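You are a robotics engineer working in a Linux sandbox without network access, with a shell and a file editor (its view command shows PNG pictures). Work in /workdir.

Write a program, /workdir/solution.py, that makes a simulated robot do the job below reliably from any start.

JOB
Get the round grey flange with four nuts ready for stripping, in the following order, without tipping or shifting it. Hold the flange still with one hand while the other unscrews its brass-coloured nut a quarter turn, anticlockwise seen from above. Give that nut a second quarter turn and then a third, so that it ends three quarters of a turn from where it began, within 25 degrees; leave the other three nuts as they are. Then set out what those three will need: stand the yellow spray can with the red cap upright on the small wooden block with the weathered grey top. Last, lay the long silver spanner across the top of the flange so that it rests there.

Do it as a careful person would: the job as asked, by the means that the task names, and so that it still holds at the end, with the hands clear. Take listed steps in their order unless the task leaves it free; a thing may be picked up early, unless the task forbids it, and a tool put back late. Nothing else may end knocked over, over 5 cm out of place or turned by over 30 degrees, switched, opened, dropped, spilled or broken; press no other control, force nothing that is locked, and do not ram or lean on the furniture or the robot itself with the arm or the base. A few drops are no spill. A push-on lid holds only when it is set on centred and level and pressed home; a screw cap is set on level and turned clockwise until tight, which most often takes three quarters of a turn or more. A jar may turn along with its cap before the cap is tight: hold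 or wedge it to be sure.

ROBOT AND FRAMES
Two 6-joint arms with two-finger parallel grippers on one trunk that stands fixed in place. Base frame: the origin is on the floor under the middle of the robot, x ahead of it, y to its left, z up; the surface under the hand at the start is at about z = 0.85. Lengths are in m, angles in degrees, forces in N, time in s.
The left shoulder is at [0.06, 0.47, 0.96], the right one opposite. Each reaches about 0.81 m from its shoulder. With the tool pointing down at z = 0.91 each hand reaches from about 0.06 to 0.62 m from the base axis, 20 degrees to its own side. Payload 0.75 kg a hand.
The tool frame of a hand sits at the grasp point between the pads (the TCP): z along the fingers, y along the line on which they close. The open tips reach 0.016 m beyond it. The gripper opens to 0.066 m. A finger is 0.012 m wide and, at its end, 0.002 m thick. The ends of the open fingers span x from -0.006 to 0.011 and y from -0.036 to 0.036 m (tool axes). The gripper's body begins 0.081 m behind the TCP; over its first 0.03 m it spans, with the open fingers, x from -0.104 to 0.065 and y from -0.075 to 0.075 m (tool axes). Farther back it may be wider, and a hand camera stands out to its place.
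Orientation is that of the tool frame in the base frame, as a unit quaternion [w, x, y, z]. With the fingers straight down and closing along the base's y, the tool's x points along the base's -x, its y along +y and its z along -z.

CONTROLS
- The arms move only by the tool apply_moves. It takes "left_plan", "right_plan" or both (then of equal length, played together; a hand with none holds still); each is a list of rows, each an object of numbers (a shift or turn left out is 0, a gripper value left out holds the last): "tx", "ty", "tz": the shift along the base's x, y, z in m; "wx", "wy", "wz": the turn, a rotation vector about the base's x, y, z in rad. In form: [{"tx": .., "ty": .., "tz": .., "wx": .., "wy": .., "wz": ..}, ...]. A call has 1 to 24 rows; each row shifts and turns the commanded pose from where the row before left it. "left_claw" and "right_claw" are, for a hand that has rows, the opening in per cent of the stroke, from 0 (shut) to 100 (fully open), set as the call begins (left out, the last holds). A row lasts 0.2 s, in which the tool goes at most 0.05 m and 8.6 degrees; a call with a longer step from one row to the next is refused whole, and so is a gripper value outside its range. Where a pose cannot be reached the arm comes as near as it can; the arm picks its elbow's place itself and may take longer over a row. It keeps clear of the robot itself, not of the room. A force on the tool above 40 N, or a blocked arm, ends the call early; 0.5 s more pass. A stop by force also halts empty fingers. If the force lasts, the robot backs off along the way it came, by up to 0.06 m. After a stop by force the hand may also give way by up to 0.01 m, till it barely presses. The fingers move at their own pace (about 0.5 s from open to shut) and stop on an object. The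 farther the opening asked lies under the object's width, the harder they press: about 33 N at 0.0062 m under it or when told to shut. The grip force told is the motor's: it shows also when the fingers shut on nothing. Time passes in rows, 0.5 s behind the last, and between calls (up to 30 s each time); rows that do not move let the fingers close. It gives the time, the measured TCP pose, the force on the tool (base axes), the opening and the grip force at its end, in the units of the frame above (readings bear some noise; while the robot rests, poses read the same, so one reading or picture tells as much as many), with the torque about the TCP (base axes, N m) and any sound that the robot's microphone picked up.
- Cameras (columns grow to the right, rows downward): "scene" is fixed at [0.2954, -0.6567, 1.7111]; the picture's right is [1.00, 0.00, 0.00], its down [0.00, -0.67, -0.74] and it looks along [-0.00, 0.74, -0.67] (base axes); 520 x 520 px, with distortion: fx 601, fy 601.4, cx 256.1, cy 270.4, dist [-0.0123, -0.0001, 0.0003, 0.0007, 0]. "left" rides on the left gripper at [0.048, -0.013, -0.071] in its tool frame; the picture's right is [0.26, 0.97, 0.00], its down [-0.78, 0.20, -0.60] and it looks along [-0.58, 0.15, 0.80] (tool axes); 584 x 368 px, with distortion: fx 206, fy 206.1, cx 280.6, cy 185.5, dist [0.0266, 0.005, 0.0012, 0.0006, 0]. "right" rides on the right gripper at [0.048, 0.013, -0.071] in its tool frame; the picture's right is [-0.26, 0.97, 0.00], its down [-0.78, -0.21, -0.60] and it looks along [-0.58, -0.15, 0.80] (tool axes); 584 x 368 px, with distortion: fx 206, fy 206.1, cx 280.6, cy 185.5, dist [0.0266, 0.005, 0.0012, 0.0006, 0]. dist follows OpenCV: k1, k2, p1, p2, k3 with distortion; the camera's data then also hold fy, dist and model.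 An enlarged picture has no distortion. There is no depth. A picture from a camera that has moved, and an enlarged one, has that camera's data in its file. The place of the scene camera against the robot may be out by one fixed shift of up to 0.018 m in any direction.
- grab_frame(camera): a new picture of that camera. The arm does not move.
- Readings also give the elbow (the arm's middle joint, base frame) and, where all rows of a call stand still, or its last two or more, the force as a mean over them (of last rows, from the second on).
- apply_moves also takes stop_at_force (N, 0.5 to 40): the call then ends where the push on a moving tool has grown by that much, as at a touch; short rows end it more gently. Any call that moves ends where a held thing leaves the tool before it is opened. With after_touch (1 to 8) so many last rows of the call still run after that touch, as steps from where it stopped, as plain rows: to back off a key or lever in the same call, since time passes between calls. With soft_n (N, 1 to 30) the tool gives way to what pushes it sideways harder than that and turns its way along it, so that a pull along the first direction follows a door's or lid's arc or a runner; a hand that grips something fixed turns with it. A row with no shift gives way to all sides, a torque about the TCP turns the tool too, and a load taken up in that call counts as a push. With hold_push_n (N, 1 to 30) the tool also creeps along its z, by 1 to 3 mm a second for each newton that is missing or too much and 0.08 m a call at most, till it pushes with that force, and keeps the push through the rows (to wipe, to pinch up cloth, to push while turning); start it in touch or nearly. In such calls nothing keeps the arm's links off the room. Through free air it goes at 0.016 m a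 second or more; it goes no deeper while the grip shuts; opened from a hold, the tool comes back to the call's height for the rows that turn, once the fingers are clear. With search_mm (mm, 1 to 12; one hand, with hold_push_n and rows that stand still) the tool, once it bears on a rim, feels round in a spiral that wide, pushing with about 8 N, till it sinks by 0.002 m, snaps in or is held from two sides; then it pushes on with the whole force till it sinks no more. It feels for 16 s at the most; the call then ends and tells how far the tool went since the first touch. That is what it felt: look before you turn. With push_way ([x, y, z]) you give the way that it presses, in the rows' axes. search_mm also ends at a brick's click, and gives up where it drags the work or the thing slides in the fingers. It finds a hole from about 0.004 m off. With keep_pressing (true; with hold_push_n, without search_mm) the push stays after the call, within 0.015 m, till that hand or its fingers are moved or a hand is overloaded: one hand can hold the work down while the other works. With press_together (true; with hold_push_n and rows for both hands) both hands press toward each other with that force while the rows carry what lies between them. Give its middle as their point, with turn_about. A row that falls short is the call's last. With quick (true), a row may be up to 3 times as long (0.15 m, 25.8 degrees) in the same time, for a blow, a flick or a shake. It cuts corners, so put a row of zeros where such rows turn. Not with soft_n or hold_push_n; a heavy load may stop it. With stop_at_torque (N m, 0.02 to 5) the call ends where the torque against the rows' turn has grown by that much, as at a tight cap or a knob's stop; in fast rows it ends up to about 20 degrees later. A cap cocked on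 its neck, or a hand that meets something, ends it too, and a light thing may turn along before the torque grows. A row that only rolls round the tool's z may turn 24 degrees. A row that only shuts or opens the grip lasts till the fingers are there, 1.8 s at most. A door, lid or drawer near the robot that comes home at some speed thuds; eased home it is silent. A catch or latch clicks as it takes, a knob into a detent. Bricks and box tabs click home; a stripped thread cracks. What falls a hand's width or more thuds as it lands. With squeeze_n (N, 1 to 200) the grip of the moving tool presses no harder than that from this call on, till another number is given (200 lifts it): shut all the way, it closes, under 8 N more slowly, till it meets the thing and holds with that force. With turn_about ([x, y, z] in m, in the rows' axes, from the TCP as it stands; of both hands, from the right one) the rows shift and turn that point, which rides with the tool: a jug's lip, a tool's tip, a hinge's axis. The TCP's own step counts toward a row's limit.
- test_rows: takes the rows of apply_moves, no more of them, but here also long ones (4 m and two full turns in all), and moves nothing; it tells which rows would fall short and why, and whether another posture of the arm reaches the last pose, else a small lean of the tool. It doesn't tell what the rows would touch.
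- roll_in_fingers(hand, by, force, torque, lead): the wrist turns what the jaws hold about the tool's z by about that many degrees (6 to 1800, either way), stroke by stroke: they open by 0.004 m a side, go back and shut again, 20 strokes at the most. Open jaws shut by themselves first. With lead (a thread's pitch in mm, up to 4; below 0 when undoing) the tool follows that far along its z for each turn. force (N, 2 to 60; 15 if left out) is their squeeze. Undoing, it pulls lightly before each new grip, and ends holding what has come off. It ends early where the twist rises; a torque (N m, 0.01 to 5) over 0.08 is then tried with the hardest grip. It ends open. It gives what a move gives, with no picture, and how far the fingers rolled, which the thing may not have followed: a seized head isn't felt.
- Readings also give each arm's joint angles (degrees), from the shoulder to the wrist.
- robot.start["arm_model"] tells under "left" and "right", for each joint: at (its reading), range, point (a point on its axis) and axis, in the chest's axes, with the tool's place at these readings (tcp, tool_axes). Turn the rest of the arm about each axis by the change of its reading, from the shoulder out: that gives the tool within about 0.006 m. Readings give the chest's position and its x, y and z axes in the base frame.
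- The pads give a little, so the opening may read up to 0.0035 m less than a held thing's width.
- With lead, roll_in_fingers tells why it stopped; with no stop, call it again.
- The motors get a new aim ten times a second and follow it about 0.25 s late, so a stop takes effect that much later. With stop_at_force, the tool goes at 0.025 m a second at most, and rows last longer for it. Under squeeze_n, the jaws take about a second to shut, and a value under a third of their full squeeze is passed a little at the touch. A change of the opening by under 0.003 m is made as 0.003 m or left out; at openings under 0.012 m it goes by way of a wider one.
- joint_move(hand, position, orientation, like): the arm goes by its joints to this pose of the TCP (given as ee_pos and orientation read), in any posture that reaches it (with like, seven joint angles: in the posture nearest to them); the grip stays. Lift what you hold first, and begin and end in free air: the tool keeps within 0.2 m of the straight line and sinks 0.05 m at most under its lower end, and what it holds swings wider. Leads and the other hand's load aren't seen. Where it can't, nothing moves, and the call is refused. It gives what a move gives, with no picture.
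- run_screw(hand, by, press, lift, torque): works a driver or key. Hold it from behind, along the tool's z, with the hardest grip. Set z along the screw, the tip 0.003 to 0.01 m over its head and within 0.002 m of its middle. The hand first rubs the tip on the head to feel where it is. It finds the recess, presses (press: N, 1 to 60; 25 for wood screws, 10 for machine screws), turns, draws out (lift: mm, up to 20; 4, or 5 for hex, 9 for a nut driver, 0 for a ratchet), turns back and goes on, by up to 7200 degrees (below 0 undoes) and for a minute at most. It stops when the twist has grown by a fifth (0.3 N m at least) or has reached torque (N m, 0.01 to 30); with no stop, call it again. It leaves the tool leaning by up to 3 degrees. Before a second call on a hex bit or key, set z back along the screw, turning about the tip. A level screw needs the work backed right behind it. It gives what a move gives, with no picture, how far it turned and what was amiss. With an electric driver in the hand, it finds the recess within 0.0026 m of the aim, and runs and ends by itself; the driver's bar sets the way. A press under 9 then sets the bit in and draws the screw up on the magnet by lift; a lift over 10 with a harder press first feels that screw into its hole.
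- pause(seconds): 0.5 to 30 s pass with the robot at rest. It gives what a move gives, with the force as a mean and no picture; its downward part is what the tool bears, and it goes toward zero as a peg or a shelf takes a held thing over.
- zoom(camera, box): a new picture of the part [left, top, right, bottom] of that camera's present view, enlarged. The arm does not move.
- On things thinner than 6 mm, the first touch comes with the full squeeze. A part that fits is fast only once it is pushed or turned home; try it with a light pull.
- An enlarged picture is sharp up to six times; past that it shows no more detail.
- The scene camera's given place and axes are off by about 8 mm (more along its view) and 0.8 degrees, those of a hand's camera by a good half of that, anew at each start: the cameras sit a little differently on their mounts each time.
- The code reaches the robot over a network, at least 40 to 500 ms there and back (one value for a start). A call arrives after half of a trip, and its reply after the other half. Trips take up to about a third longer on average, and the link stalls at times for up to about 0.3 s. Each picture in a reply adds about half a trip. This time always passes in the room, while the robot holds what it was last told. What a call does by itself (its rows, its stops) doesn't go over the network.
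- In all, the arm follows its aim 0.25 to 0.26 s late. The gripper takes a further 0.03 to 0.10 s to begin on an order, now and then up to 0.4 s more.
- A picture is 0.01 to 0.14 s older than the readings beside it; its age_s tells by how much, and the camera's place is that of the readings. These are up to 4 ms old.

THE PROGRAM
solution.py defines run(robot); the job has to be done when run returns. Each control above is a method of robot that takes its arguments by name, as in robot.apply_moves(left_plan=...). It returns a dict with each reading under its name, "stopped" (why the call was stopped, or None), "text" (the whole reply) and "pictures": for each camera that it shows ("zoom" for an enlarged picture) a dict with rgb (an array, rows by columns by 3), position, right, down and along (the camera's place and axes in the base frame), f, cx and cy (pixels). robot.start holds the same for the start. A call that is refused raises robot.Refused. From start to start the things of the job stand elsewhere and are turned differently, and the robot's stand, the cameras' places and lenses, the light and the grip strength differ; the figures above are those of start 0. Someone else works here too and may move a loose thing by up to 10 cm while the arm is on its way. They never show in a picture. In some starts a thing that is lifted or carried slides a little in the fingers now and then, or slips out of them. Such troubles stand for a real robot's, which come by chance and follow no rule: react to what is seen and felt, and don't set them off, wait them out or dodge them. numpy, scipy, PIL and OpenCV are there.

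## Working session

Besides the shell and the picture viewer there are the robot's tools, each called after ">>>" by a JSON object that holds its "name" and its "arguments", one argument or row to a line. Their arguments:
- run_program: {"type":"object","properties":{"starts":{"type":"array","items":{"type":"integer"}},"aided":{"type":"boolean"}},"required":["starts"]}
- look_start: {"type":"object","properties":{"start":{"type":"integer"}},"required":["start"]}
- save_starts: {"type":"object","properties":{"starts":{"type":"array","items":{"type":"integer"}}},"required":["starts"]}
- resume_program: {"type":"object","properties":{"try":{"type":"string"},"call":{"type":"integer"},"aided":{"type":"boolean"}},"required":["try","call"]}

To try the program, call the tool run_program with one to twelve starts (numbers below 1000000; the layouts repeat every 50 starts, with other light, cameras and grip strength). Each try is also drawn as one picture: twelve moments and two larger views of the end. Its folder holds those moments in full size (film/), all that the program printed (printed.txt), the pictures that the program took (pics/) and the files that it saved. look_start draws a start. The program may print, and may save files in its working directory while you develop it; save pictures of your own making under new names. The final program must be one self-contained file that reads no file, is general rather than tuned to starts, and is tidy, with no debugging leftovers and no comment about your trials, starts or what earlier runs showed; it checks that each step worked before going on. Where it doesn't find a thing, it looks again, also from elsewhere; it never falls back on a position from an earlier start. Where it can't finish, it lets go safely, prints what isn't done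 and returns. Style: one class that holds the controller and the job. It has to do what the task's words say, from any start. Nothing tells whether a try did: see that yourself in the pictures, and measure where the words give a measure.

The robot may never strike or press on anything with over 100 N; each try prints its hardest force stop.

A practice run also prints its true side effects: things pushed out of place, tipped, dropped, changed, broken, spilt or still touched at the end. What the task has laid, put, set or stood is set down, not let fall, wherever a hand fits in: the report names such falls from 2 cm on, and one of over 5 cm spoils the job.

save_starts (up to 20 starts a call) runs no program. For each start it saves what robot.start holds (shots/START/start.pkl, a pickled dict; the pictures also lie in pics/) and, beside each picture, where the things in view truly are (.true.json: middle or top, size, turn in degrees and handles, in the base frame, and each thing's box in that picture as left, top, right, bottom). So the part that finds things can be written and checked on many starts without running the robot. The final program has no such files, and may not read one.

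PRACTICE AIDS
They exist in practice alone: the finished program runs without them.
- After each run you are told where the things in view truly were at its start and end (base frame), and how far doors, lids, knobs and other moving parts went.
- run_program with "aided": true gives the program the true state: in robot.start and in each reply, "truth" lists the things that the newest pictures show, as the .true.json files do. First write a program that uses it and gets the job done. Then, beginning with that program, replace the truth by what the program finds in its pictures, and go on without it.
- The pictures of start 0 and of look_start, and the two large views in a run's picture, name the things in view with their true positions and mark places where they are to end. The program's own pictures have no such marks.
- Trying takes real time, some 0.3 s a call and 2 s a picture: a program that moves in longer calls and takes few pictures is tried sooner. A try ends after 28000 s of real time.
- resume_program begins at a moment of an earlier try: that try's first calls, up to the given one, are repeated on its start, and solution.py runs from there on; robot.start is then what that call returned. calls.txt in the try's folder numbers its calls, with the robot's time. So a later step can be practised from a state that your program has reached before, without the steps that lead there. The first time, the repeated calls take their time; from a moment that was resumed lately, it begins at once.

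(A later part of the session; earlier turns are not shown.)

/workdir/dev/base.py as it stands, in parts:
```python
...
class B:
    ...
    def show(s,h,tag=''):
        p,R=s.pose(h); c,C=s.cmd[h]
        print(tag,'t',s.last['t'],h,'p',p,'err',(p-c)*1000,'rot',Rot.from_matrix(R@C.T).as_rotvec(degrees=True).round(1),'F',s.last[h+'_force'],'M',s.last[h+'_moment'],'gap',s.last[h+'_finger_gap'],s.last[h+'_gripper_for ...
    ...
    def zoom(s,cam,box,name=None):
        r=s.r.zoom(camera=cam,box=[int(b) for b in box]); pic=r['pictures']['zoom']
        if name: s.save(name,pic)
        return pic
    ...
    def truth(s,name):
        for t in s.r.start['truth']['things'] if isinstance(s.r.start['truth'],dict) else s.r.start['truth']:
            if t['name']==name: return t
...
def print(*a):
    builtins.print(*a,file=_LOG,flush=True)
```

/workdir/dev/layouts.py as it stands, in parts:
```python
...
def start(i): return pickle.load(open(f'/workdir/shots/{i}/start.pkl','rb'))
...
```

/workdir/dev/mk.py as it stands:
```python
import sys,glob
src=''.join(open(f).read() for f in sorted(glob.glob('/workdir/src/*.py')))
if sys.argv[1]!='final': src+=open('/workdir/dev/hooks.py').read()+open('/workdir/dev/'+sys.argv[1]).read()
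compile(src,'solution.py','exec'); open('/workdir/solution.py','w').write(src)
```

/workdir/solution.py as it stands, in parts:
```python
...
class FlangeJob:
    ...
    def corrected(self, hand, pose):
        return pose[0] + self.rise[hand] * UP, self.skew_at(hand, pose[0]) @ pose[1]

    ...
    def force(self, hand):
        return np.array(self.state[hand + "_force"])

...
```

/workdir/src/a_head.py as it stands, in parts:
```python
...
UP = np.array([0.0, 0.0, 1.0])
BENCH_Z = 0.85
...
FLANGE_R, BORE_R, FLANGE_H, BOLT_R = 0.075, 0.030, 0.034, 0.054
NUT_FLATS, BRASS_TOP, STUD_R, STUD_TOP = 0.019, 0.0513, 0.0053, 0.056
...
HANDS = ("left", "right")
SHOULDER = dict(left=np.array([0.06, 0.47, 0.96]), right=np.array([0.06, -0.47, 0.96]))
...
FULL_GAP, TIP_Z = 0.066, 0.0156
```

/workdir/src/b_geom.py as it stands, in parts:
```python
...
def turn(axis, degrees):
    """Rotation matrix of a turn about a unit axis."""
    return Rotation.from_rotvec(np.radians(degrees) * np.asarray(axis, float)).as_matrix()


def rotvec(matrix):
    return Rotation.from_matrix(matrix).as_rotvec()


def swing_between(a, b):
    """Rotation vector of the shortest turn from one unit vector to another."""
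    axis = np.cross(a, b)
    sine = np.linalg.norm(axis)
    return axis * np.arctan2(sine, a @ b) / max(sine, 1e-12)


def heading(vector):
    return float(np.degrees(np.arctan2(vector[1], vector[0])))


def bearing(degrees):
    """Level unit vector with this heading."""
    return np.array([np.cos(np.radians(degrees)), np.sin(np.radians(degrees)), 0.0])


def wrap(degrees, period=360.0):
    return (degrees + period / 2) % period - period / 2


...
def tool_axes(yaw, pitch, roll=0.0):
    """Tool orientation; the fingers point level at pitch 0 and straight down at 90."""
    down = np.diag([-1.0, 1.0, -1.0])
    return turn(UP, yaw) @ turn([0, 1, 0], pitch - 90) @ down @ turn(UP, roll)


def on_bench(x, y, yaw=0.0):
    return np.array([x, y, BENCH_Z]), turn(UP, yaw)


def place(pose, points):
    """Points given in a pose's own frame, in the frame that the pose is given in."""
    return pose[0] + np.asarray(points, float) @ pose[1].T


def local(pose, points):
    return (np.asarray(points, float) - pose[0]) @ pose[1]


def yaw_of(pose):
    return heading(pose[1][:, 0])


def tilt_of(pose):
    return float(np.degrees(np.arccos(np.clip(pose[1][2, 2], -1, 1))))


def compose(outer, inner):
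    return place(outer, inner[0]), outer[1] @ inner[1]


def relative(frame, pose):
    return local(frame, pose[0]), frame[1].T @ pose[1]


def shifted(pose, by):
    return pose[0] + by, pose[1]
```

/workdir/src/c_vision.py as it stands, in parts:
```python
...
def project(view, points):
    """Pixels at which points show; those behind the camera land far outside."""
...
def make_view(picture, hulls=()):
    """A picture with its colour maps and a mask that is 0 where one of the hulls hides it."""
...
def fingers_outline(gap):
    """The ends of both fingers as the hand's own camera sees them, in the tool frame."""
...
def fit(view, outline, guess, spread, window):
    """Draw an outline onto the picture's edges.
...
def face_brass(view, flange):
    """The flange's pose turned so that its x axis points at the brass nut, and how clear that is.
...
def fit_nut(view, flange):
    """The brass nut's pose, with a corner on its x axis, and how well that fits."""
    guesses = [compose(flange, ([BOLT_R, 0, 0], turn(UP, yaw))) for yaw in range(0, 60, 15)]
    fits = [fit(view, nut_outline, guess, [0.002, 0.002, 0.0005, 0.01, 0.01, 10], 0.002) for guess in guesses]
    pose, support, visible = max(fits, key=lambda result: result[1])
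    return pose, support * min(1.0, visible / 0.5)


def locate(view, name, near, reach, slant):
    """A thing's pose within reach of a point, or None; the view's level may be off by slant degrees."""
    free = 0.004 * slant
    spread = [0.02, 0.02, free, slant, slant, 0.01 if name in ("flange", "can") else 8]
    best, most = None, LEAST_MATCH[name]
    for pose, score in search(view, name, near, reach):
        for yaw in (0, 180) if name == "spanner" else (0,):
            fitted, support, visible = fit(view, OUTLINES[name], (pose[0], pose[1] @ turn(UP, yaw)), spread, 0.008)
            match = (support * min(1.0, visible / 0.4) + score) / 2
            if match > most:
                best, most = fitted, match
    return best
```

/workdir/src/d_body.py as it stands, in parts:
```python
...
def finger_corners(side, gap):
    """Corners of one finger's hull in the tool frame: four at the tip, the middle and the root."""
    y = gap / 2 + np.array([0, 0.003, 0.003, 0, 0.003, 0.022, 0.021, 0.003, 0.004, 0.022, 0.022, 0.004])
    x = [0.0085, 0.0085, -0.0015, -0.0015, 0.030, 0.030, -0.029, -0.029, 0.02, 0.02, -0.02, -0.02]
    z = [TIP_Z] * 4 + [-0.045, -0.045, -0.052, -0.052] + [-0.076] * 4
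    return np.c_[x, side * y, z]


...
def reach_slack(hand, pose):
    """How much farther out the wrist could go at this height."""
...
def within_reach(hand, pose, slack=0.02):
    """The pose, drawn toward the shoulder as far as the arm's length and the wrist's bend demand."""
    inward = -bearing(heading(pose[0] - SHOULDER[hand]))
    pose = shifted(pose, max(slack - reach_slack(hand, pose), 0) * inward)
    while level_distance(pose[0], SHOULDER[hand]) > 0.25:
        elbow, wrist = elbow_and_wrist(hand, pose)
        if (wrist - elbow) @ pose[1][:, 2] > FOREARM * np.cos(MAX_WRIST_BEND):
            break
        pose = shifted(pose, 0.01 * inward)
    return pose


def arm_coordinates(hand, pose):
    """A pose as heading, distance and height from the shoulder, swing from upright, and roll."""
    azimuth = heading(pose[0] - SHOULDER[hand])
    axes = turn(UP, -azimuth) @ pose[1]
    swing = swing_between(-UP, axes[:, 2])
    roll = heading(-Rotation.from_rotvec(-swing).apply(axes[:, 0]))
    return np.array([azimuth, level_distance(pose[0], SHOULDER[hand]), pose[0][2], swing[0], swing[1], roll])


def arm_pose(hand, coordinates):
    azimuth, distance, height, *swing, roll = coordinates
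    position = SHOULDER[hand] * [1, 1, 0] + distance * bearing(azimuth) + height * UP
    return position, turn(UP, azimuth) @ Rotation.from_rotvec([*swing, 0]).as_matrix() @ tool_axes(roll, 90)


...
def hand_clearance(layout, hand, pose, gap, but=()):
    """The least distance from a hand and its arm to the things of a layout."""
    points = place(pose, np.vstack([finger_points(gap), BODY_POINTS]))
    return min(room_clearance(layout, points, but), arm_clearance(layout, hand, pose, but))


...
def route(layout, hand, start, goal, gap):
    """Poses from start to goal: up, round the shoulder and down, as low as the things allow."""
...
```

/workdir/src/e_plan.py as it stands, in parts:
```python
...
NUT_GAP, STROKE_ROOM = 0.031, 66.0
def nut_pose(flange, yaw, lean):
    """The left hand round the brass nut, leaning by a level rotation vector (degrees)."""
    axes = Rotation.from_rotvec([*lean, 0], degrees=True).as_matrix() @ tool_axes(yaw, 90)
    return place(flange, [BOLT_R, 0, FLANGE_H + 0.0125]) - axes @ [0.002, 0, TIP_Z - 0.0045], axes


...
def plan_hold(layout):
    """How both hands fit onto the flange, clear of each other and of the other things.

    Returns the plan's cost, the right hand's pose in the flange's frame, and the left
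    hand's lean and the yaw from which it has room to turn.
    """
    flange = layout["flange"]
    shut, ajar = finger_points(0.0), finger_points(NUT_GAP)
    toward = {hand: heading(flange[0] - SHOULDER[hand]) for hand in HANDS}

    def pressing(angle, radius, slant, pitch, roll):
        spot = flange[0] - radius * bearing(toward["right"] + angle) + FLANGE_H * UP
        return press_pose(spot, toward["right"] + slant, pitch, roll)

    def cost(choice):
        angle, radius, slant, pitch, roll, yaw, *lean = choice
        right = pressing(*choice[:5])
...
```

```bash
cd /workdir; cat > src/f_job.py <<'E'


# ------------------------------------------------------ the controller and job

ROW_KEYS = ("tx", "ty", "tz", "wx", "wy", "wz")
STILL = np.zeros(6)
PARK_HEADING = dict(left=-20.0, right=-20.0)


class FlangeJob:
    """Drives the robot through the job. A step that cannot be done raises RuntimeError."""

    def __init__(self, robot):
        self.robot, self.state = robot, robot.start
        self.aimed_axes = {hand: self.reading(hand)[1] for hand in HANDS}
        self.skew = {hand: np.eye(3) for hand in HANDS}
        self.rise = {hand: 0.0 for hand in HANDS}
        self.camera_error = {camera: np.zeros(3) for camera in (*HANDS, "scene")}
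        self.layout = {}

    # Readings and their corrections

    def reading(self, hand):
        axes = Rotation.from_quat(np.roll(self.state[hand + "_orientation"], -1)).as_matrix()
        return np.array(self.state[hand + "_ee_pos"]), axes

    def skew_at(self, hand, position):
        """The turn from the hand's read axes to its true ones; it goes round with the arm."""
        frame = turn(UP, azimuth(hand, position))
        return frame @ self.skew[hand] @ frame.T

    def as_read(self, hand, pose):
        return pose[0] - self.rise[hand] * UP, self.skew_at(hand, pose[0]).T @ pose[1]

    def pose(self, hand):
        position, axes = self.reading(hand)
        return position + self.rise[hand] * UP, self.skew_at(hand, position) @ axes

    def opening(self, hand):
        return self.state[hand + "_finger_gap"]

    # Moving

    def send(self, hand, steps, **options):
        """Run steps (a shift and a rotation vector each) as rows. Returns why the robot stopped, or None."""
        for first in range(0, len(steps), 24):
            batch = steps[first:first + 24]
            for step in batch:
                self.aimed_axes[hand] = Rotation.from_rotvec(step[3:]).as_matrix() @ self.aimed_axes[hand]
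            rows = [dict(zip(ROW_KEYS, step.tolist())) for step in batch]
            self.state = self.robot.apply_moves(**{hand + "_plan": rows}, **options)
            if self.state["stopped"] or "out of reach" in self.state["text"]:
                self.aimed_axes[hand] = self.reading(hand)[1]
                return self.state["stopped"] or "out of reach"
        return None

    def follow(self, hand, poses, stride=0.03, **options):
        """Move from where the hand is through poses; the rows get shorter near full stretch."""
        steps, last = [], (self.reading(hand)[0], self.aimed_axes[hand])
        for pose in poses:
            target = self.as_read(hand, pose)
            change = np.r_[target[0] - last[0], rotvec(target[1] @ last[1].T)]
            length = min(stride, max(0.008, 0.4 * reach_slack(hand, target)))
            count = int(max(np.linalg.norm(change[:3]) / length, np.degrees(np.linalg.norm(change[3:])) / 6.5)) + 1
            steps += [change / count] * count
            last = target
        return self.send(hand, steps + [STILL], **options)

    def move(self, hand, pose, stride=0.02, **options):
        return self.follow(hand, [pose], stride, **options)

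    def settle(self, hand, pose, tolerance=0.002, tries=10):
        """Close in on a pose nearby until the soft joints have got there. Returns the distance left."""
        for _ in range(tries):
            error = pose[0] - self.pose(hand)[0]
            short = 0.4 * min(error[2] + 0.003, 0)
            if self.move(hand, shifted(pose, -short * UP), 0.012):
                break
            if np.linalg.norm(pose[0] - self.pose(hand)[0]) < tolerance:
                break
        return float(np.linalg.norm(pose[0] - self.pose(hand)[0]))

    def travel(self, hand, pose):
        """Go to a pose in free air, over the things that are in the way."""
        for stride in (0.035, 0.015, 0.008):
            if not self.follow(hand, route(self.layout, hand, self.pose(hand), pose, self.opening(hand)), stride):
                return
        raise RuntimeError(f"the {hand} arm was stopped on its way")

    def park(self, hand):
        yaw = PARK_HEADING[hand]
        self.travel(hand, (SHOULDER[hand] + 0.26 * bearing(yaw) + 0.20 * UP, tool_axes(yaw, 80)))

    def grip(self, hand, gap, **options):
        self.send(hand, [STILL], **{hand + "_claw": 100 * gap / FULL_GAP}, **options)

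    def roll(self, hand, degrees):
        """Turn the wrist alone, anticlockwise seen from behind the hand."""
        count = int(abs(degrees) / 7) + 1
        step = np.r_[0, 0, 0, -np.radians(degrees) / count * self.aimed_axes[hand][:, 2]]
        return self.send(hand, [step] * count + [STILL])

    def push_down(self, hand, force, **options):
        """Sink until the hand bears on something with this force."""
        return self.send(hand, [STILL] * 12, hold_push_n=force, push_way=[0, 0, -1], **options)

    # Looking

    def view(self, camera, box=None):
        """A new picture, whole or enlarged, with the camera's place corrected."""
        if box is None:
            picture = self.robot.grab_frame(camera=camera)["pictures"][camera]
        else:
            picture = self.robot.zoom(camera=camera, box=box)["pictures"]["zoom"]
        return self.view_of(camera, picture)

    def view_of(self, camera, picture):
        if camera == "scene":
            return make_view(dict(picture, position=picture["position"] + self.camera_error[camera]))
        (tcp, axes), pose = self.reading(camera), self.pose(camera)
        skew = self.skew_at(camera, tcp)
        position = pose[0] + skew @ (picture["position"] - tcp + axes @ self.camera_error[camera])
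        picture = dict(picture, position=position, **{a: skew @ picture[a] for a in ("right", "down", "along")})
        return make_view(picture, [place(pose, finger_corners(side, self.opening(camera))) for side in (1, -1)])

    def close_up(self, camera, view, point, radius):
        """An enlarged picture round a point of a whole view; the view itself if the point is out of it."""
        height, width = view["rgb"].shape[:2]
        u, v = project(view, point)
        if not (0 < u < width and 0 < v < height):
            return view
        half = min(radius * view["f"] / ((point - view["position"]) @ view["along"]), height / 2)
        u, v = np.clip(u, half, width - half), np.clip(v, half, height - half)
        return self.view(camera, [int(u - half), int(v - half), int(u + half), int(v + half)])

    def calibrate(self, hand, view):
        """Find the camera's true place on the hand from where the open fingers show."""
        pose, gap = self.pose(hand), self.opening(hand)
        bare = dict(view, clear=np.ones_like(view["clear"]))
        fits = [fit(bare, lambda eye: fingers_outline(gap), shifted(pose, pose[1] @ [x, y, 0]), [0.006] * 3 + [0.02] * 3, 0.005)
                for x, y in product((-0.004, 0.004), repeat=2)]
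        seen, support, _ = max(fits, key=lambda result: result[1])
        if support > 0.7:
            self.camera_error[hand] = self.camera_error[hand] - local(pose, seen[0])
        return support > 0.7

    def level(self, hand, seen, yaw=None):
        """Correct the hand's readings so that a thing it saw stands on the bench, with this yaw if given."""
        tcp = self.pose(hand)[0]
        fix = Rotation.from_rotvec(swing_between(seen[1][:, 2], UP)).as_matrix()
        if yaw is not None:
            fix = turn(UP, yaw - heading(fix @ seen[1][:, 0])) @ fix
        frame = turn(UP, azimuth(hand, tcp))
        origin = tcp + fix @ (seen[0] - tcp)
        self.skew[hand] = frame.T @ fix @ frame @ self.skew[hand]
        self.rise[hand] += BENCH_Z - origin[2]
        return on_bench(origin[0], origin[1], heading(fix @ seen[1][:, 0]))

    def look_from(self, hand, point, back, height, pitch):
        """Bring a hand's camera to bear on a point of the bench."""
        yaw = azimuth(hand, point)
        pose = on_bench(*point[:2])[0] - back * bearing(yaw) + height * UP, tool_axes(yaw, pitch)
        while hand_clearance(self.layout, hand, within_reach(hand, pose, 0.03), FULL_GAP) < 0.04 and pose[0][2] < 1.2:
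            pose = shifted(pose, 0.02 * UP)
        self.travel(hand, within_reach(hand, pose, 0.03))

    def survey(self):
        """Find the things in the scene camera's picture."""
        picture = self.robot.grab_frame(camera="scene")["pictures"]["scene"]
        view = self.view_of("scene", picture)
        flange = locate(view, "flange", (0.45, 0.1), 0.45, 0.8)
        near = self.close_up("scene", view, place(flange, [0, 0, 0.02]), 0.11)
        flange = face_brass(near, fit(near, flange_outline, flange, [0.03, 0.03, 0.03, 0.8, 0.8, 0.01], 0.003)[0])[0]
        flange = through_nut(flange, fit_nut(near, flange))
        self.camera_error["scene"][2] += BENCH_Z - flange[0][2]
        self.layout["flange"] = on_bench(*flange[0][:2], yaw_of(flange))
        view = self.view_of("scene", picture)
        for name in ("can", "block", "spanner", "beam"):
            seen = locate(view, name, (0.45, 0.0), 0.62, 0.8)
            if seen is not None:
                self.layout[name] = on_bench(*seen[0][:2], yaw_of(seen))

    def sight_flange(self, hand, within=0.045):
        """Look at the flange from a hand and bring that hand's readings and the layout into agreement.

        Returns the brass nut's heading on the flange and how well that was seen, or None if
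        the flange is not where the layout has it.
        """
        view, known = self.view(hand), self.layout["flange"]
        seen = locate(view, "flange", known[0], 0.13, 4)
        if seen is None:
            return None
        seen, clearness = face_brass(view, seen)
        if clearness < 0.3 or abs(wrap(yaw_of(seen) - yaw_of(known))) > 15:
            return None
        nut = fit_nut(self.close_up(hand, view, place(seen, [BOLT_R, 0, BRASS_TOP]), 0.03), seen)
        seen = through_nut(seen, nut)
        shift = self.level(hand, seen, yaw_of(known))[0] - known[0]
        if np.linalg.norm(shift) > within:
            return None
        self.shift_layout(shift)
        return yaw_of(relative(seen, nut[0])), nut[1]

    def shift_layout(self, shift):
        self.layout = {name: shifted(pose, shift) for name, pose in self.layout.items()}
        self.camera_error["scene"] += shift
E
python3 - <<'E'
p='/workdir/src/c_vision.py'; s=open(p).read()
s=s.replace('''def locate(view''','''def through_nut(flange, fitted):
    """The flange's pose turned to point exactly at the fitted nut, if that fit is good."""
    nut, support = fitted
    return (flange[0], flange[1] @ turn(UP, heading(local(flange, nut[0])))) if support > 0.4 else flange


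def locate(view''')
open(p,'w').write(s)
p='/workdir/src/b_geom.py'; s=open(p).read()
s=s.replace('''def bearing(''','''def azimuth(hand, point):
    """The heading of a point from a hand's shoulder."""
    return heading(np.asarray(point)[:2] - SHOULDER[hand][:2])


def bearing(''')
open(p,'w').write(s)
p='/workdir/src/d_body.py'; s=open(p).read()
s=s.replace("-bearing(heading(pose[0] - SHOULDER[hand]))","-bearing(azimuth(hand, pose[0]))")
s=s.replace('''    azimuth = heading(pose[0] - SHOULDER[hand])
    axes = turn(UP, -azimuth) @ pose[1]''','''    toward = azimuth(hand, pose[0])
    axes = turn(UP, -toward) @ pose[1]''').replace("np.array([azimuth, level_d","np.array([toward, level_d")
s=s.replace("azimuth, distance, height, *swing","toward, distance, height, *swing").replace("distance * bearing(azimuth)","distance * bearing(toward)").replace("turn(UP, azimuth) @ Rot","turn(UP, toward) @ Rot")
open(p,'w').write(s)
p='/workdir/src/e_plan.py'; s=open(p).read()
s=s.replace("heading(flange[0] - SHOULDER[hand])","azimuth(hand, flange[0])")
open(p,'w').write(s)
E
cat > dev/hooks.py <<'E'


# ---- development hooks
import builtins as _b, pickle as _pk, time as _time
np.set_printoptions(precision=4, suppress=True, linewidth=200)
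_LOG = open('log.txt', 'w')
def log(*a): _b.print(*a, file=_LOG, flush=True)
def mm(v, d=1): return '[' + ' '.join(f'{x * 1000:.{d}f}' for x in v) + ']'
def ls(v, d=0): return '[' + ' '.join(f'{x:.{d}f}' for x in v) + ']'
class Proxy:
    def __init__(s, robot): s._r = robot; s.start = robot.start; s.Refused = robot.Refused; s.n = 0; s.job = None; s.truth = {}; s.note(robot.start); s.last = robot.start
    def note(s, r):
        for t in r.get('truth') or []: s.truth[t['name']] = t
    def __getattr__(s, name):
        def call(**kw):
            r = getattr(s._r, name)(**kw); s.n += 1; s.note(r)
            if 'left_ee_pos' in r and s.job:
                for h in [h for h in HANDS if h + '_plan' in kw] or HANDS:
                    rows = kw.get(h + '_plan', []); d = np.sum([[q[k] for k in ROW_KEYS] for q in rows] + [STILL], axis=0)
                    p = np.array(r[h + '_ee_pos']); R = Rotation.from_quat(np.roll(r[h + '_orientation'], -1)).as_matrix(); o = 'left' if h == 'right' else 'right'
                    log(f"#{s.n} t{r['t']:.0f} {h[0].upper()}{len(rows)}", *[f'{k}={round(v, 1) if isinstance(v, float) else v}' for k, v in kw.items() if not k.endswith(('_plan', '_way'))], mm(p), 'cmd', mm(d[:3]), f'{np.degrees(np.linalg.norm(d[3:])):.0f}d', 'err', mm(p - s.last[h + '_ee_pos'] - d[:3]),
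                        'rot', f"{np.degrees(np.linalg.norm(rotvec(R @ s.job.aimed_axes[h].T))):.1f}", 'F', ls(r[h + '_force']), 'gap', round(r[h + '_finger_gap'] * 1000, 1), f"{r[h + '_gripper_force']:.0f}N", 'o', mm([r[o + '_ee_pos'][2]]), f"{r[o + '_force'][2]:.0f}", r['stopped'] or '')
                extra = [l for l in r['text'].split('\n') if l.strip() and not l.startswith(('left_', 'right_', 't:', 'chest')) and 'joints allow' not in l]
                if extra: log('   ', ' | '.join(extra)[:400])
                s.last = r
            elif name == 'test_rows': log('test', r['text'][:300])
            return r
        return call
_view_of = FlangeJob.view_of
def view_of(self, camera, picture):
    v = _view_of(self, camera, picture); n = self.robot.n
    _pk.dump(dict({k: x for k, x in v.items() if k not in ('maps', 'clear')}, clear=v['clear'].astype(np.uint8), layout=dict(self.layout), tools={h: self.pose(h) for h in HANDS}, gaps={h: self.opening(h) for h in HANDS}, truth=dict(self.robot.truth)), open(f'v{n:03d}_{camera}.pkl', 'wb'))
    log(f'  v{n:03d}_{camera}')
    return v
FlangeJob.view_of = view_of
def fmt(x):
    if isinstance(x, tuple) and len(x) == 2 and np.shape(x[1]) == (3, 3): return f'({mm(x[0])} yaw {yaw_of(x):.1f} tilt {tilt_of(x):.1f})'
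    if isinstance(x, dict): return '{..}' if 'rgb' in x else '{' + ', '.join(f'{k}: {fmt(v)}' for k, v in x.items()) + '}'
    if isinstance(x, (tuple, list)): return '(' + ', '.join(fmt(y) for y in x[:6]) + ')'
    if isinstance(x, (float, np.floating)): return f'{x:.4g}'
    return str(x)
def trace(owner, name):
    f = owner[name] if isinstance(owner, dict) else getattr(owner, name)
    def g(*a, **k):
        r = f(*a, **k)
        log('  >', name, fmt([x for x in a if isinstance(x, (str, int, float))]), '->', fmt(r))
        if name == 'level': log('     skew', ls(np.degrees(rotvec(a[0].skew[a[1]])), 1), 'rise', mm([a[0].rise[a[1]]]))
        return r
    owner.__setitem__(name, g) if isinstance(owner, dict) else setattr(owner, name, g)
for _n in list(globals()):
    if _n in ('locate', 'face_brass', 'fit_nut') or _n.startswith('plan_'): trace(globals(), _n)
for _n in dir(FlangeJob):
    if _n.startswith(('sight', 'calibrate', 'settle', 'check', 'level')): trace(FlangeJob, _n)
def dev_job(robot):
    p = Proxy(robot); job = FlangeJob(p); p.job = job; return job
E
cat > dev/e7.py <<'E'
def run(robot):
    s = dev_job(robot)
    for h in HANDS:
        s.calibrate(h, s.view_of(h, robot.start['pictures'][h])); log(h, s.camera_error[h] * 1000)
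    s.survey(); log(fmt(s.layout))
    s.park('right')
    s.look_from('left', s.layout['flange'][0], .07, .17, 78)
    s.survey()
    hexa = s.sight_flange('left'); log(fmt(s.layout))
    s.park('left')
    h = 'right'
    s.look_from(h, s.layout['flange'][0], .13, .17, 60)
    s.sight_flange(h); log(fmt(s.layout))
    cost, rel, lean, yaw = plan_hold(s.layout)
    s.grip(h, 0.0)
    P = compose(s.layout['flange'], rel)
    s.travel(h, within_reach(h, shifted(P, .08 * UP), .005))
    for up in (.06, .04, .02):
        s.settle(h, shifted(P, up * UP), .005)
        v = s.view(h)
        r = fit(v, flange_outline, s.layout['flange'], [.012, .012, .008, 2, 2, .01], .008); log('hover fit', fmt(r), mm(r[0][0] - s.layout['flange'][0]))
    s.push_down(h, 8)
    log('vs plan', mm(s.pose(h)[0] - P[0]))
    s.push_down(h, 8, keep_pressing=True)
    log('vs plan', mm(s.pose(h)[0] - P[0]))
    v = s.view(h)
    r = fit(v, flange_outline, s.layout['flange'], [.012, .012, .008, 2, 2, .01], .008); log('press fit', fmt(r), mm(r[0][0] - s.layout['flange'][0]))
    h = 'left'
    s.grip(h, NUT_GAP)
    N = lambda y, up: (lambda p: shifted(p, -up * p[1][:, 2]))(nut_pose(s.layout['flange'], y, lean))
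    s.travel(h, within_reach(h, N(yaw + 30, .11), .01))
    hexa = s.sight_flange(h)
    s.settle(h, N(yaw + 30, .04), .005)
    hexa = s.sight_flange(h)
    y = yaw + (hexa[0] + yaw_of(s.layout['flange']) - yaw + 3) % 60 - 3
    s.settle(h, N(y, .02), .003)
    s.settle(h, N(y, 0), .002)
    def nut():
        n = place(s.layout['flange'], [BOLT_R, 0, BRASS_TOP]); v = s.view(h)
        r = fit_nut(s.close_up(h, v, n, .025), s.layout['flange']); log('nut in tool', mm(local(s.pose(h), place(r[0], [0, 0, BRASS_TOP]))), 'truth', s.robot.truth.get('brass flange nut', {}).get('now'))
    nut(); s.view('scene')
    s.roll(h, yaw + 63 - y); nut(); s.view('scene')
    s.roll(h, -60); nut(); s.view('scene')
    s.move(h, within_reach(h, N(yaw, .11), .01))
    s.park(h)
    s.move('right', within_reach('right', shifted(P, .1 * UP)))
    s.park('right')
E
python3 dev/mk.py e7.py
```

```text
(no output)
```

>>> {"name": "run_program", "arguments": {
  "starts": [1,6,7,11],
  "aided": true
}}

```text
start 1: the program ran to its end; ended at 135 s after 68 calls; force stops 0; side effects: none; picture: runs/009_start1/film.png
truly, at the start (base frame, m): bolted pipe flange middle [0.533, 0.185, 0.867], turned -87.0 degrees; brass flange nut middle [0.569, 0.225, 0.896], turned to 1080.0 degrees (shut 0.0, open 1440.0); rust remover middle [0.421, -0.227, 0.967], turned 75.0 degrees; weathered block middle [0.294, -0.062, 0.87], turned -178.0 degrees; bench spanner middle [0.36, 0.46, 0.853], turned 115.0 degrees; zinc flange nut middle [0.493, 0.221, 0.891], turned to -0.0 degrees (shut 0.0, open 1440.0); nut collar middle [0.493, 0.221, 0.885], slid to -0.0 (shut -0.001, open 0.009); black flange nut middle [0.497, 0.145, 0.891], turned to -0.0 degrees (shut 0.0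, open 1440.0); outer nail middle [0.54, -0.03, 0.93], slid to 0.0 (shut 0.0, open 0.03); inner nail middle [0.54, -0.1, 0.93], slid to 0.0 (shut 0.0, open 0.03); nut collar middle [0.569, 0.225, 0.89], slid to 0.0053 (shut -0.001, open 0.009); bracket with rivet middle [0.53, 0.39, 0.885], turned 90.0 degrees; rusty flange nut middle [0.573, 0.149, 0.891], turned to -0.0 degrees (shut 0.0, open 1440.0); pine trial beam middle [0.54, -0.19, 0.885], turned 90.0 degrees; second brass screw middle [0.54, -0.27, 0.931], slid to 0.0 (shut 0.0, open 0.029); first brass screw middle [0.54, -0.35, 0.931], slid to 0.0 (shut 0.0, open 0.029)
truly, at the end (base frame, m): bolted pipe flange middle [0.533, 0.185, 0.867], turned -87.0 degrees; brass flange nut middle [0.569, 0.225, 0.896], turned to 1080.0 degrees (shut 0.0, open 1440.0); rust remover middle [0.421, -0.227, 0.967], turned 75.0 degrees; weathered block middle [0.294, -0.062, 0.87], turned -178.0 degrees; bench spanner middle [0.36, 0.46, 0.853], turned 115.0 degrees; impact driver chuck middle [0.606, -0.732, 1.087], turned to 0.0 degrees (shut 0.0, open 360.0); zinc flange nut middle [0.493, 0.221, 0.891], turned to -0.0 degrees (shut 0.0, open 1440.0); nut collar middle [0.493, 0.221, 0.885], slid to -0.0 (shut -0.001, open 0.009); bracket with rivet middle [0.53, 0.39, 0.885], turned 90.0 degrees; cordless riveter middle [0.65, -0.515, 1.012], turned -179.0 degrees; first brass screw middle [0.54, -0.35, 0.931], slid to 0.0 (shut 0.0, open 0.029); black flange nut middle [0.497, 0.145, 0.891], turned to -0.0 degrees (shut 0.0, open 1440.0); nut collar middle [0.569, 0.225, 0.89], slid to 0.0052 (shut -0.001, open 0.009); trigger middle [0.641, -0.734, 1.029], slid to -0.0 (shut 0.0, open 0.008); cable splice middle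 [0.51, 0.57, 0.857], turned 90.0 degrees; impact driver middle [0.67, -0.735, 1.016], turned 177.0 degrees
truly, parts that move: brass flange nut turns from 0 (shut) to 1440 (open) degrees: 1080 at the start, 1080 to 1080 on the way, 1080 at the end; zinc flange nut turns from 0 (shut) to 1440 (open) degrees: -0 at the start, -0 to -0 on the way, -0 at the end; nut collar slides from -1 (shut) to 9 (open) mm: -0 at the start, -0 to 5.3 on the way, 5.2 at the end; black flange nut turns from 0 (shut) to 1440 (open) degrees: -0 at the start, -0 to -0 on the way, -0 at the end; outer nail slides from 0 (shut) to 30 (open) mm: 0 at the start, 0 to 0 on the way, 0 at the end; inner nail slides from 0 (shut) to 30 (open) mm: 0 at the start, 0 to 0 on the way, 0 at the end; rusty flange nut turns from 0 (shut) to 1440 (open) degrees: -0 at the start, -0 to -0 on the way, -0 at the end; second brass screw slides from 0 (shut) to 29 (open) mm: 0 at the start, 0 to 0 on the way, 0 at the end

start 6: the program ran to its end; ended at 115 s after 66 calls; force stops 0; side effects: none; picture: runs/009_start6/film.png
truly, at the start (base frame, m): bolted pipe flange middle [0.546, 0.139, 0.867], turned 78.0 degrees; brass flange nut middle [0.501, 0.11, 0.896], turned to 1080.0 degrees (shut 0.0, open 1440.0); rust remover middle [0.376, -0.209, 0.967], turned -173.0 degrees; weathered block middle [0.372, 0.061, 0.87], turned 99.0 degrees; bench spanner middle [0.238, 0.301, 0.853], turned -80.0 degrees; nut collar middle [0.501, 0.11, 0.89], slid to 0.0053 (shut -0.001, open 0.009); rusty flange nut middle [0.517, 0.184, 0.891], turned to -0.0 degrees (shut 0.0, open 1440.0); impact wrench socket middle [0.568, -0.622, 1.087], turned to 0.0 degrees (shut 0.0,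 open 360.0); nut collar middle [0.517, 0.184, 0.885], slid to -0.0 (shut -0.001, open 0.009); first brass screw middle [0.54, -0.35, 0.931], slid to 0.0 (shut 0.0, open 0.029); trigger middle [0.641, -0.516, 1.029], slid to -0.0 (shut 0.0, open 0.008); zinc flange nut middle [0.575, 0.094, 0.891], turned to -0.0 degrees (shut 0.0, open 1440.0); black flange nut middle [0.591, 0.168, 0.891], turned to -0.0 degrees (shut 0.0, open 1440.0); nut collar middle [0.575, 0.094, 0.885], slid to -0.0 (shut -0.001, open 0.009); outer nail middle [0.54, -0.03, 0.93], slid to 0.0 (shut 0.0, open 0.03); nut collar middle [0.591, 0.168, 0.885], slid to -0.0 (shut -0.001, open 0.009)
truly, at the end (base frame, m): bolted pipe flange middle [0.546, 0.14, 0.867], turned 77.0 degrees; brass flange nut middle [0.5, 0.111, 0.896], turned to 1087.8 degrees (shut 0.0, open 1440.0); rust remover middle [0.376, -0.209, 0.967], turned -173.0 degrees; weathered block middle [0.372, 0.061, 0.87], turned 99.0 degrees; bench spanner middle [0.238, 0.301, 0.853], turned -80.0 degrees; bracket with rivet middle [0.53, 0.39, 0.885], turned 90.0 degrees; first brass screw middle [0.54, -0.35, 0.931], slid to 0.0 (shut 0.0, open 0.029); cordless riveter middle [0.65, -0.515, 1.012], turned -179.0 degrees; rusty flange nut middle [0.517, 0.185, 0.891], turned to -0.0 degrees (shut 0.0, open 1440.0); cordless drill chuck middle [0.586, -0.838, 1.087], turned to 0.0 degrees (shut 0.0, open 360.0); nut collar middle [0.517, 0.185, 0.885], slid to -0.0 (shut -0.001, open 0.009); cable splice middle [0.51, 0.57, 0.857], turned 90.0 degrees; nut collar middle [0.5, 0.111, 0.89], slid to 0.0053 (shut -0.001, open 0.009); second brass screw middle [0.54, -0.27, 0.931], slid to 0.0 (shut 0.0, open 0.029)
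truly, parts that move: brass flange nut turns from 0 (shut) to 1440 (open) degrees: 1080 at the start, 1080 to 1087.8 on the way, 1087.8 at the end; nut collar slides from -1 (shut) to 9 (open) mm: 5.3 at the start, -0 to 5.3 on the way, 5.3 at the end; rusty flange nut turns from 0 (shut) to 1440 (open) degrees: -0 at the start, -0 to -0 on the way, -0 at the end; impact wrench socket turns from 0 (shut) to 360 (open) degrees: 0 at the start, 0 to 0 on the way, 0 at the end; first brass screw slides from 0 (shut) to 29 (open) mm: 0 at the start, 0 to 0 on the way, 0 at the end; trigger slides from 0 (shut) to 8 (open) mm: -0 at the start, -0 to -0 on the way, -0 at the end; zinc flange nut turns from 0 (shut) to 1440 (open) degrees: -0 at the start, -0 to -0 on the way, -0 at the end; black flange nut turns from 0 (shut) to 1440 (open) degrees: -0 at the start, -0 to -0 on the way, -0 at the end

start 7: the program ran to its end; ended at 127 s after 55 calls; force stops 0; side effects: none; picture: runs/009_start7/film.png
truly, at the start (base frame, m): bolted pipe flange middle [0.553, 0.119, 0.867], turned 90.0 degrees; brass flange nut middle [0.515, 0.081, 0.896], turned to 1080.0 degrees (shut 0.0, open 1440.0); rust remover middle [0.42, -0.241, 0.967], turned -78.0 degrees; weathered block middle [0.396, -0.09, 0.87], turned -46.0 degrees; bench spanner middle [0.318, 0.364, 0.853], turned -7.0 degrees; rusty flange nut middle [0.515, 0.157, 0.891], turned to -0.0 degrees (shut 0.0, open 1440.0); inner nail middle [0.54, -0.1, 0.93], slid to 0.0 (shut 0.0, open 0.03); outer nail middle [0.54, -0.03, 0.93], slid to 0.0 (shut 0.0, open 0.03); nut collar middle [0.515, 0.081, 0.89], slid to 0.0053 (shut -0.001, open 0.009); black screw middle [0.54, -0.19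, 0.902], slid to 0.029 (shut 0.0, open 0.029); pine trial beam middle [0.54, -0.19, 0.885], turned 90.0 degrees; second brass screw middle [0.54, -0.27, 0.931], slid to 0.0 (shut 0.0, open 0.029); black flange nut middle [0.591, 0.157, 0.891], turned to -0.0 degrees (shut 0.0, open 1440.0); zinc flange nut middle [0.591, 0.081, 0.891], turned to -0.0 degrees (shut 0.0, open 1440.0); bracket with rivet middle [0.53, 0.39, 0.885], turned 90.0 degrees; first brass screw middle [0.54, -0.35, 0.931], slid to 0.0 (shut 0.0, open 0.029)
truly, at the end (base frame, m): bolted pipe flange middle [0.553, 0.119, 0.867], turned 90.0 degrees; brass flange nut middle [0.515, 0.081, 0.896], turned to 1080.0 degrees (shut 0.0, open 1440.0); rust remover middle [0.42, -0.241, 0.967], turned -78.0 degrees; weathered block middle [0.396, -0.09, 0.87], turned -46.0 degrees; bench spanner middle [0.318, 0.364, 0.853], turned -7.0 degrees; impact driver chuck middle [0.606, -0.732, 1.087], turned to 0.0 degrees (shut 0.0, open 360.0); bracket with rivet middle [0.53, 0.39, 0.885], turned 90.0 degrees; first brass screw middle [0.54, -0.35, 0.931], slid to 0.0 (shut 0.0, open 0.029); cordless riveter middle [0.65, -0.515, 1.012], turned -179.0 degrees; trigger middle [0.641, -0.734, 1.029], slid to -0.0 (shut 0.0, open 0.008); rusty flange nut middle [0.515, 0.157, 0.891], turned to -0.0 degrees (shut 0.0, open 1440.0); nut collar middle [0.515, 0.157, 0.885], slid to -0.0 (shut -0.001, open 0.009); cable splice middle [0.51, 0.57, 0.857], turned 90.0 degrees; impact driver middle [0.67, -0.735, 1.016], turned 177.0 degrees; second brass screw middle [0.54, -0.27, 0.931], slid to 0.0 (shut 0.0, open 0.029)
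truly, parts that move: brass flange nut turns from 0 (shut) to 1440 (open) degrees: 1080 at the start, 1080 to 1080 on the way, 1080 at the end; rusty flange nut turns from 0 (shut) to 1440 (open) degrees: -0 at the start, -0 to -0 on the way, -0 at the end; inner nail slides from 0 (shut) to 30 (open) mm: 0 at the start, 0 to 0 on the way, 0 at the end; outer nail slides from 0 (shut) to 30 (open) mm: 0 at the start, 0 to 0 on the way, 0 at the end; nut collar slides from -1 (shut) to 9 (open) mm: 5.3 at the start, -0 to 5.3 on the way, -0 at the end; black screw slides from 0 (shut) to 29 (open) mm: 29 at the start, 29 to 29 on the way, 29 at the end; second brass screw slides from 0 (shut) to 29 (open) mm: 0 at the start, 0 to 0 on the way, 0 at the end; black flange nut turns from 0 (shut) to 1440 (open) degrees: -0 at the start, -0 to -0 on the way, -0 at the end

start 11: the program ran to its end; ended at 126 s after 67 calls; force stops 0; side effects: none; picture: runs/009_start11/film.png
truly, at the start (base frame, m): bolted pipe flange middle [0.54, 0.247, 0.867], turned -75.0 degrees; brass flange nut middle [0.567, 0.294, 0.896], turned to 1080.0 degrees (shut 0.0, open 1440.0); rust remover middle [0.388, -0.214, 0.967], turned -104.0 degrees; weathered block middle [0.333, 0.026, 0.87], turned -6.0 degrees; bench spanner middle [0.363, 0.356, 0.853], turned 100.0 degrees; impact wrench socket middle [0.568, -0.572, 1.087], turned to 0.0 degrees (shut 0.0, open 360.0); zinc flange nut middle [0.493, 0.274, 0.891], turned to -0.0 degrees (shut 0.0, open 1440.0); nut collar middle [0.493, 0.274, 0.885], slid to -0.0 (shut -0.001, open 0.009); black flange nut middle [0.513, 0.2, 0.891], turned to -0.0 degrees (shut 0.0, open 1440.0); trigger middle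 [0.641, -0.466, 1.029], slid to -0.0 (shut 0.0, open 0.008); first brass screw middle [0.54, -0.3, 0.931], slid to 0.0 (shut 0.0, open 0.029); impact driver chuck middle [0.606, -0.682, 1.087], turned to 0.0 degrees (shut 0.0, open 360.0); trigger middle [0.641, -0.574, 1.029], slid to -0.0 (shut 0.0, open 0.008); rusty flange nut middle [0.587, 0.22, 0.891], turned to -0.0 degrees (shut 0.0, open 1440.0); bracket with rivet middle [0.53, 0.44, 0.885], turned 90.0 degrees; cordless riveter middle [0.65, -0.465, 1.012], turned -179.0 degrees
truly, at the end (base frame, m): bolted pipe flange middle [0.54, 0.247, 0.867], turned -75.0 degrees; brass flange nut middle [0.567, 0.294, 0.896], turned to 1080.0 degrees (shut 0.0, open 1440.0); rust remover middle [0.388, -0.214, 0.967], turned -104.0 degrees; weathered block middle [0.333, 0.026, 0.87], turned -6.0 degrees; bench spanner middle [0.363, 0.356, 0.853], turned 100.0 degrees; impact wrench socket middle [0.568, -0.572, 1.087], turned to 0.0 degrees (shut 0.0, open 360.0); zinc flange nut middle [0.493, 0.274, 0.891], turned to -0.0 degrees (shut 0.0, open 1440.0); bracket with rivet middle [0.53, 0.44, 0.885], turned 90.0 degrees; trigger middle [0.641, -0.466, 1.029], slid to -0.0 (shut 0.0, open 0.008); black flange nut middle [0.513, 0.2, 0.891], turned to -0.0 degrees (shut 0.0, open 1440.0); nut collar middle [0.567, 0.294, 0.89], slid to 0.0052 (shut -0.001, open 0.009); nut collar middle [0.513, 0.2, 0.885], slid to -0.0 (shut -0.001, open 0.009); impact wrench middle [0.666, -0.575, 1.019], turned 178.0 degrees; cordless riveter middle [0.65, -0.465, 1.012], turned -179.0 degrees; rusty flange nut middle [0.587, 0.22, 0.891], turned to -0.0 degrees (shut 0.0, open 1440.0); nut collar middle [0.587, 0.22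, 0.885], slid to -0.0 (shut -0.001, open 0.009)
truly, parts that move: brass flange nut turns from 0 (shut) to 1440 (open) degrees: 1080 at the start, 1080 to 1080 on the way, 1080 at the end; impact wrench socket turns from 0 (shut) to 360 (open) degrees: 0 at the start, 0 to 0 on the way, 0 at the end; zinc flange nut turns from 0 (shut) to 1440 (open) degrees: -0 at the start, -0 to -0 on the way, -0 at the end; nut collar slides from -1 (shut) to 9 (open) mm: -0 at the start, -0 to 5.3 on the way, -0 at the end; black flange nut turns from 0 (shut) to 1440 (open) degrees: -0 at the start, -0 to -0 on the way, -0 at the end; trigger slides from 0 (shut) to 8 (open) mm: -0 at the start, -0 to -0 on the way, -0 at the end; first brass screw slides from 0 (shut) to 29 (open) mm: 0 at the start, 0 to 0 on the way, 0 at the end; impact driver chuck turns from 0 (shut) to 360 (open) degrees: 0 at the start, 0 to 0 on the way, 0 at the end
```

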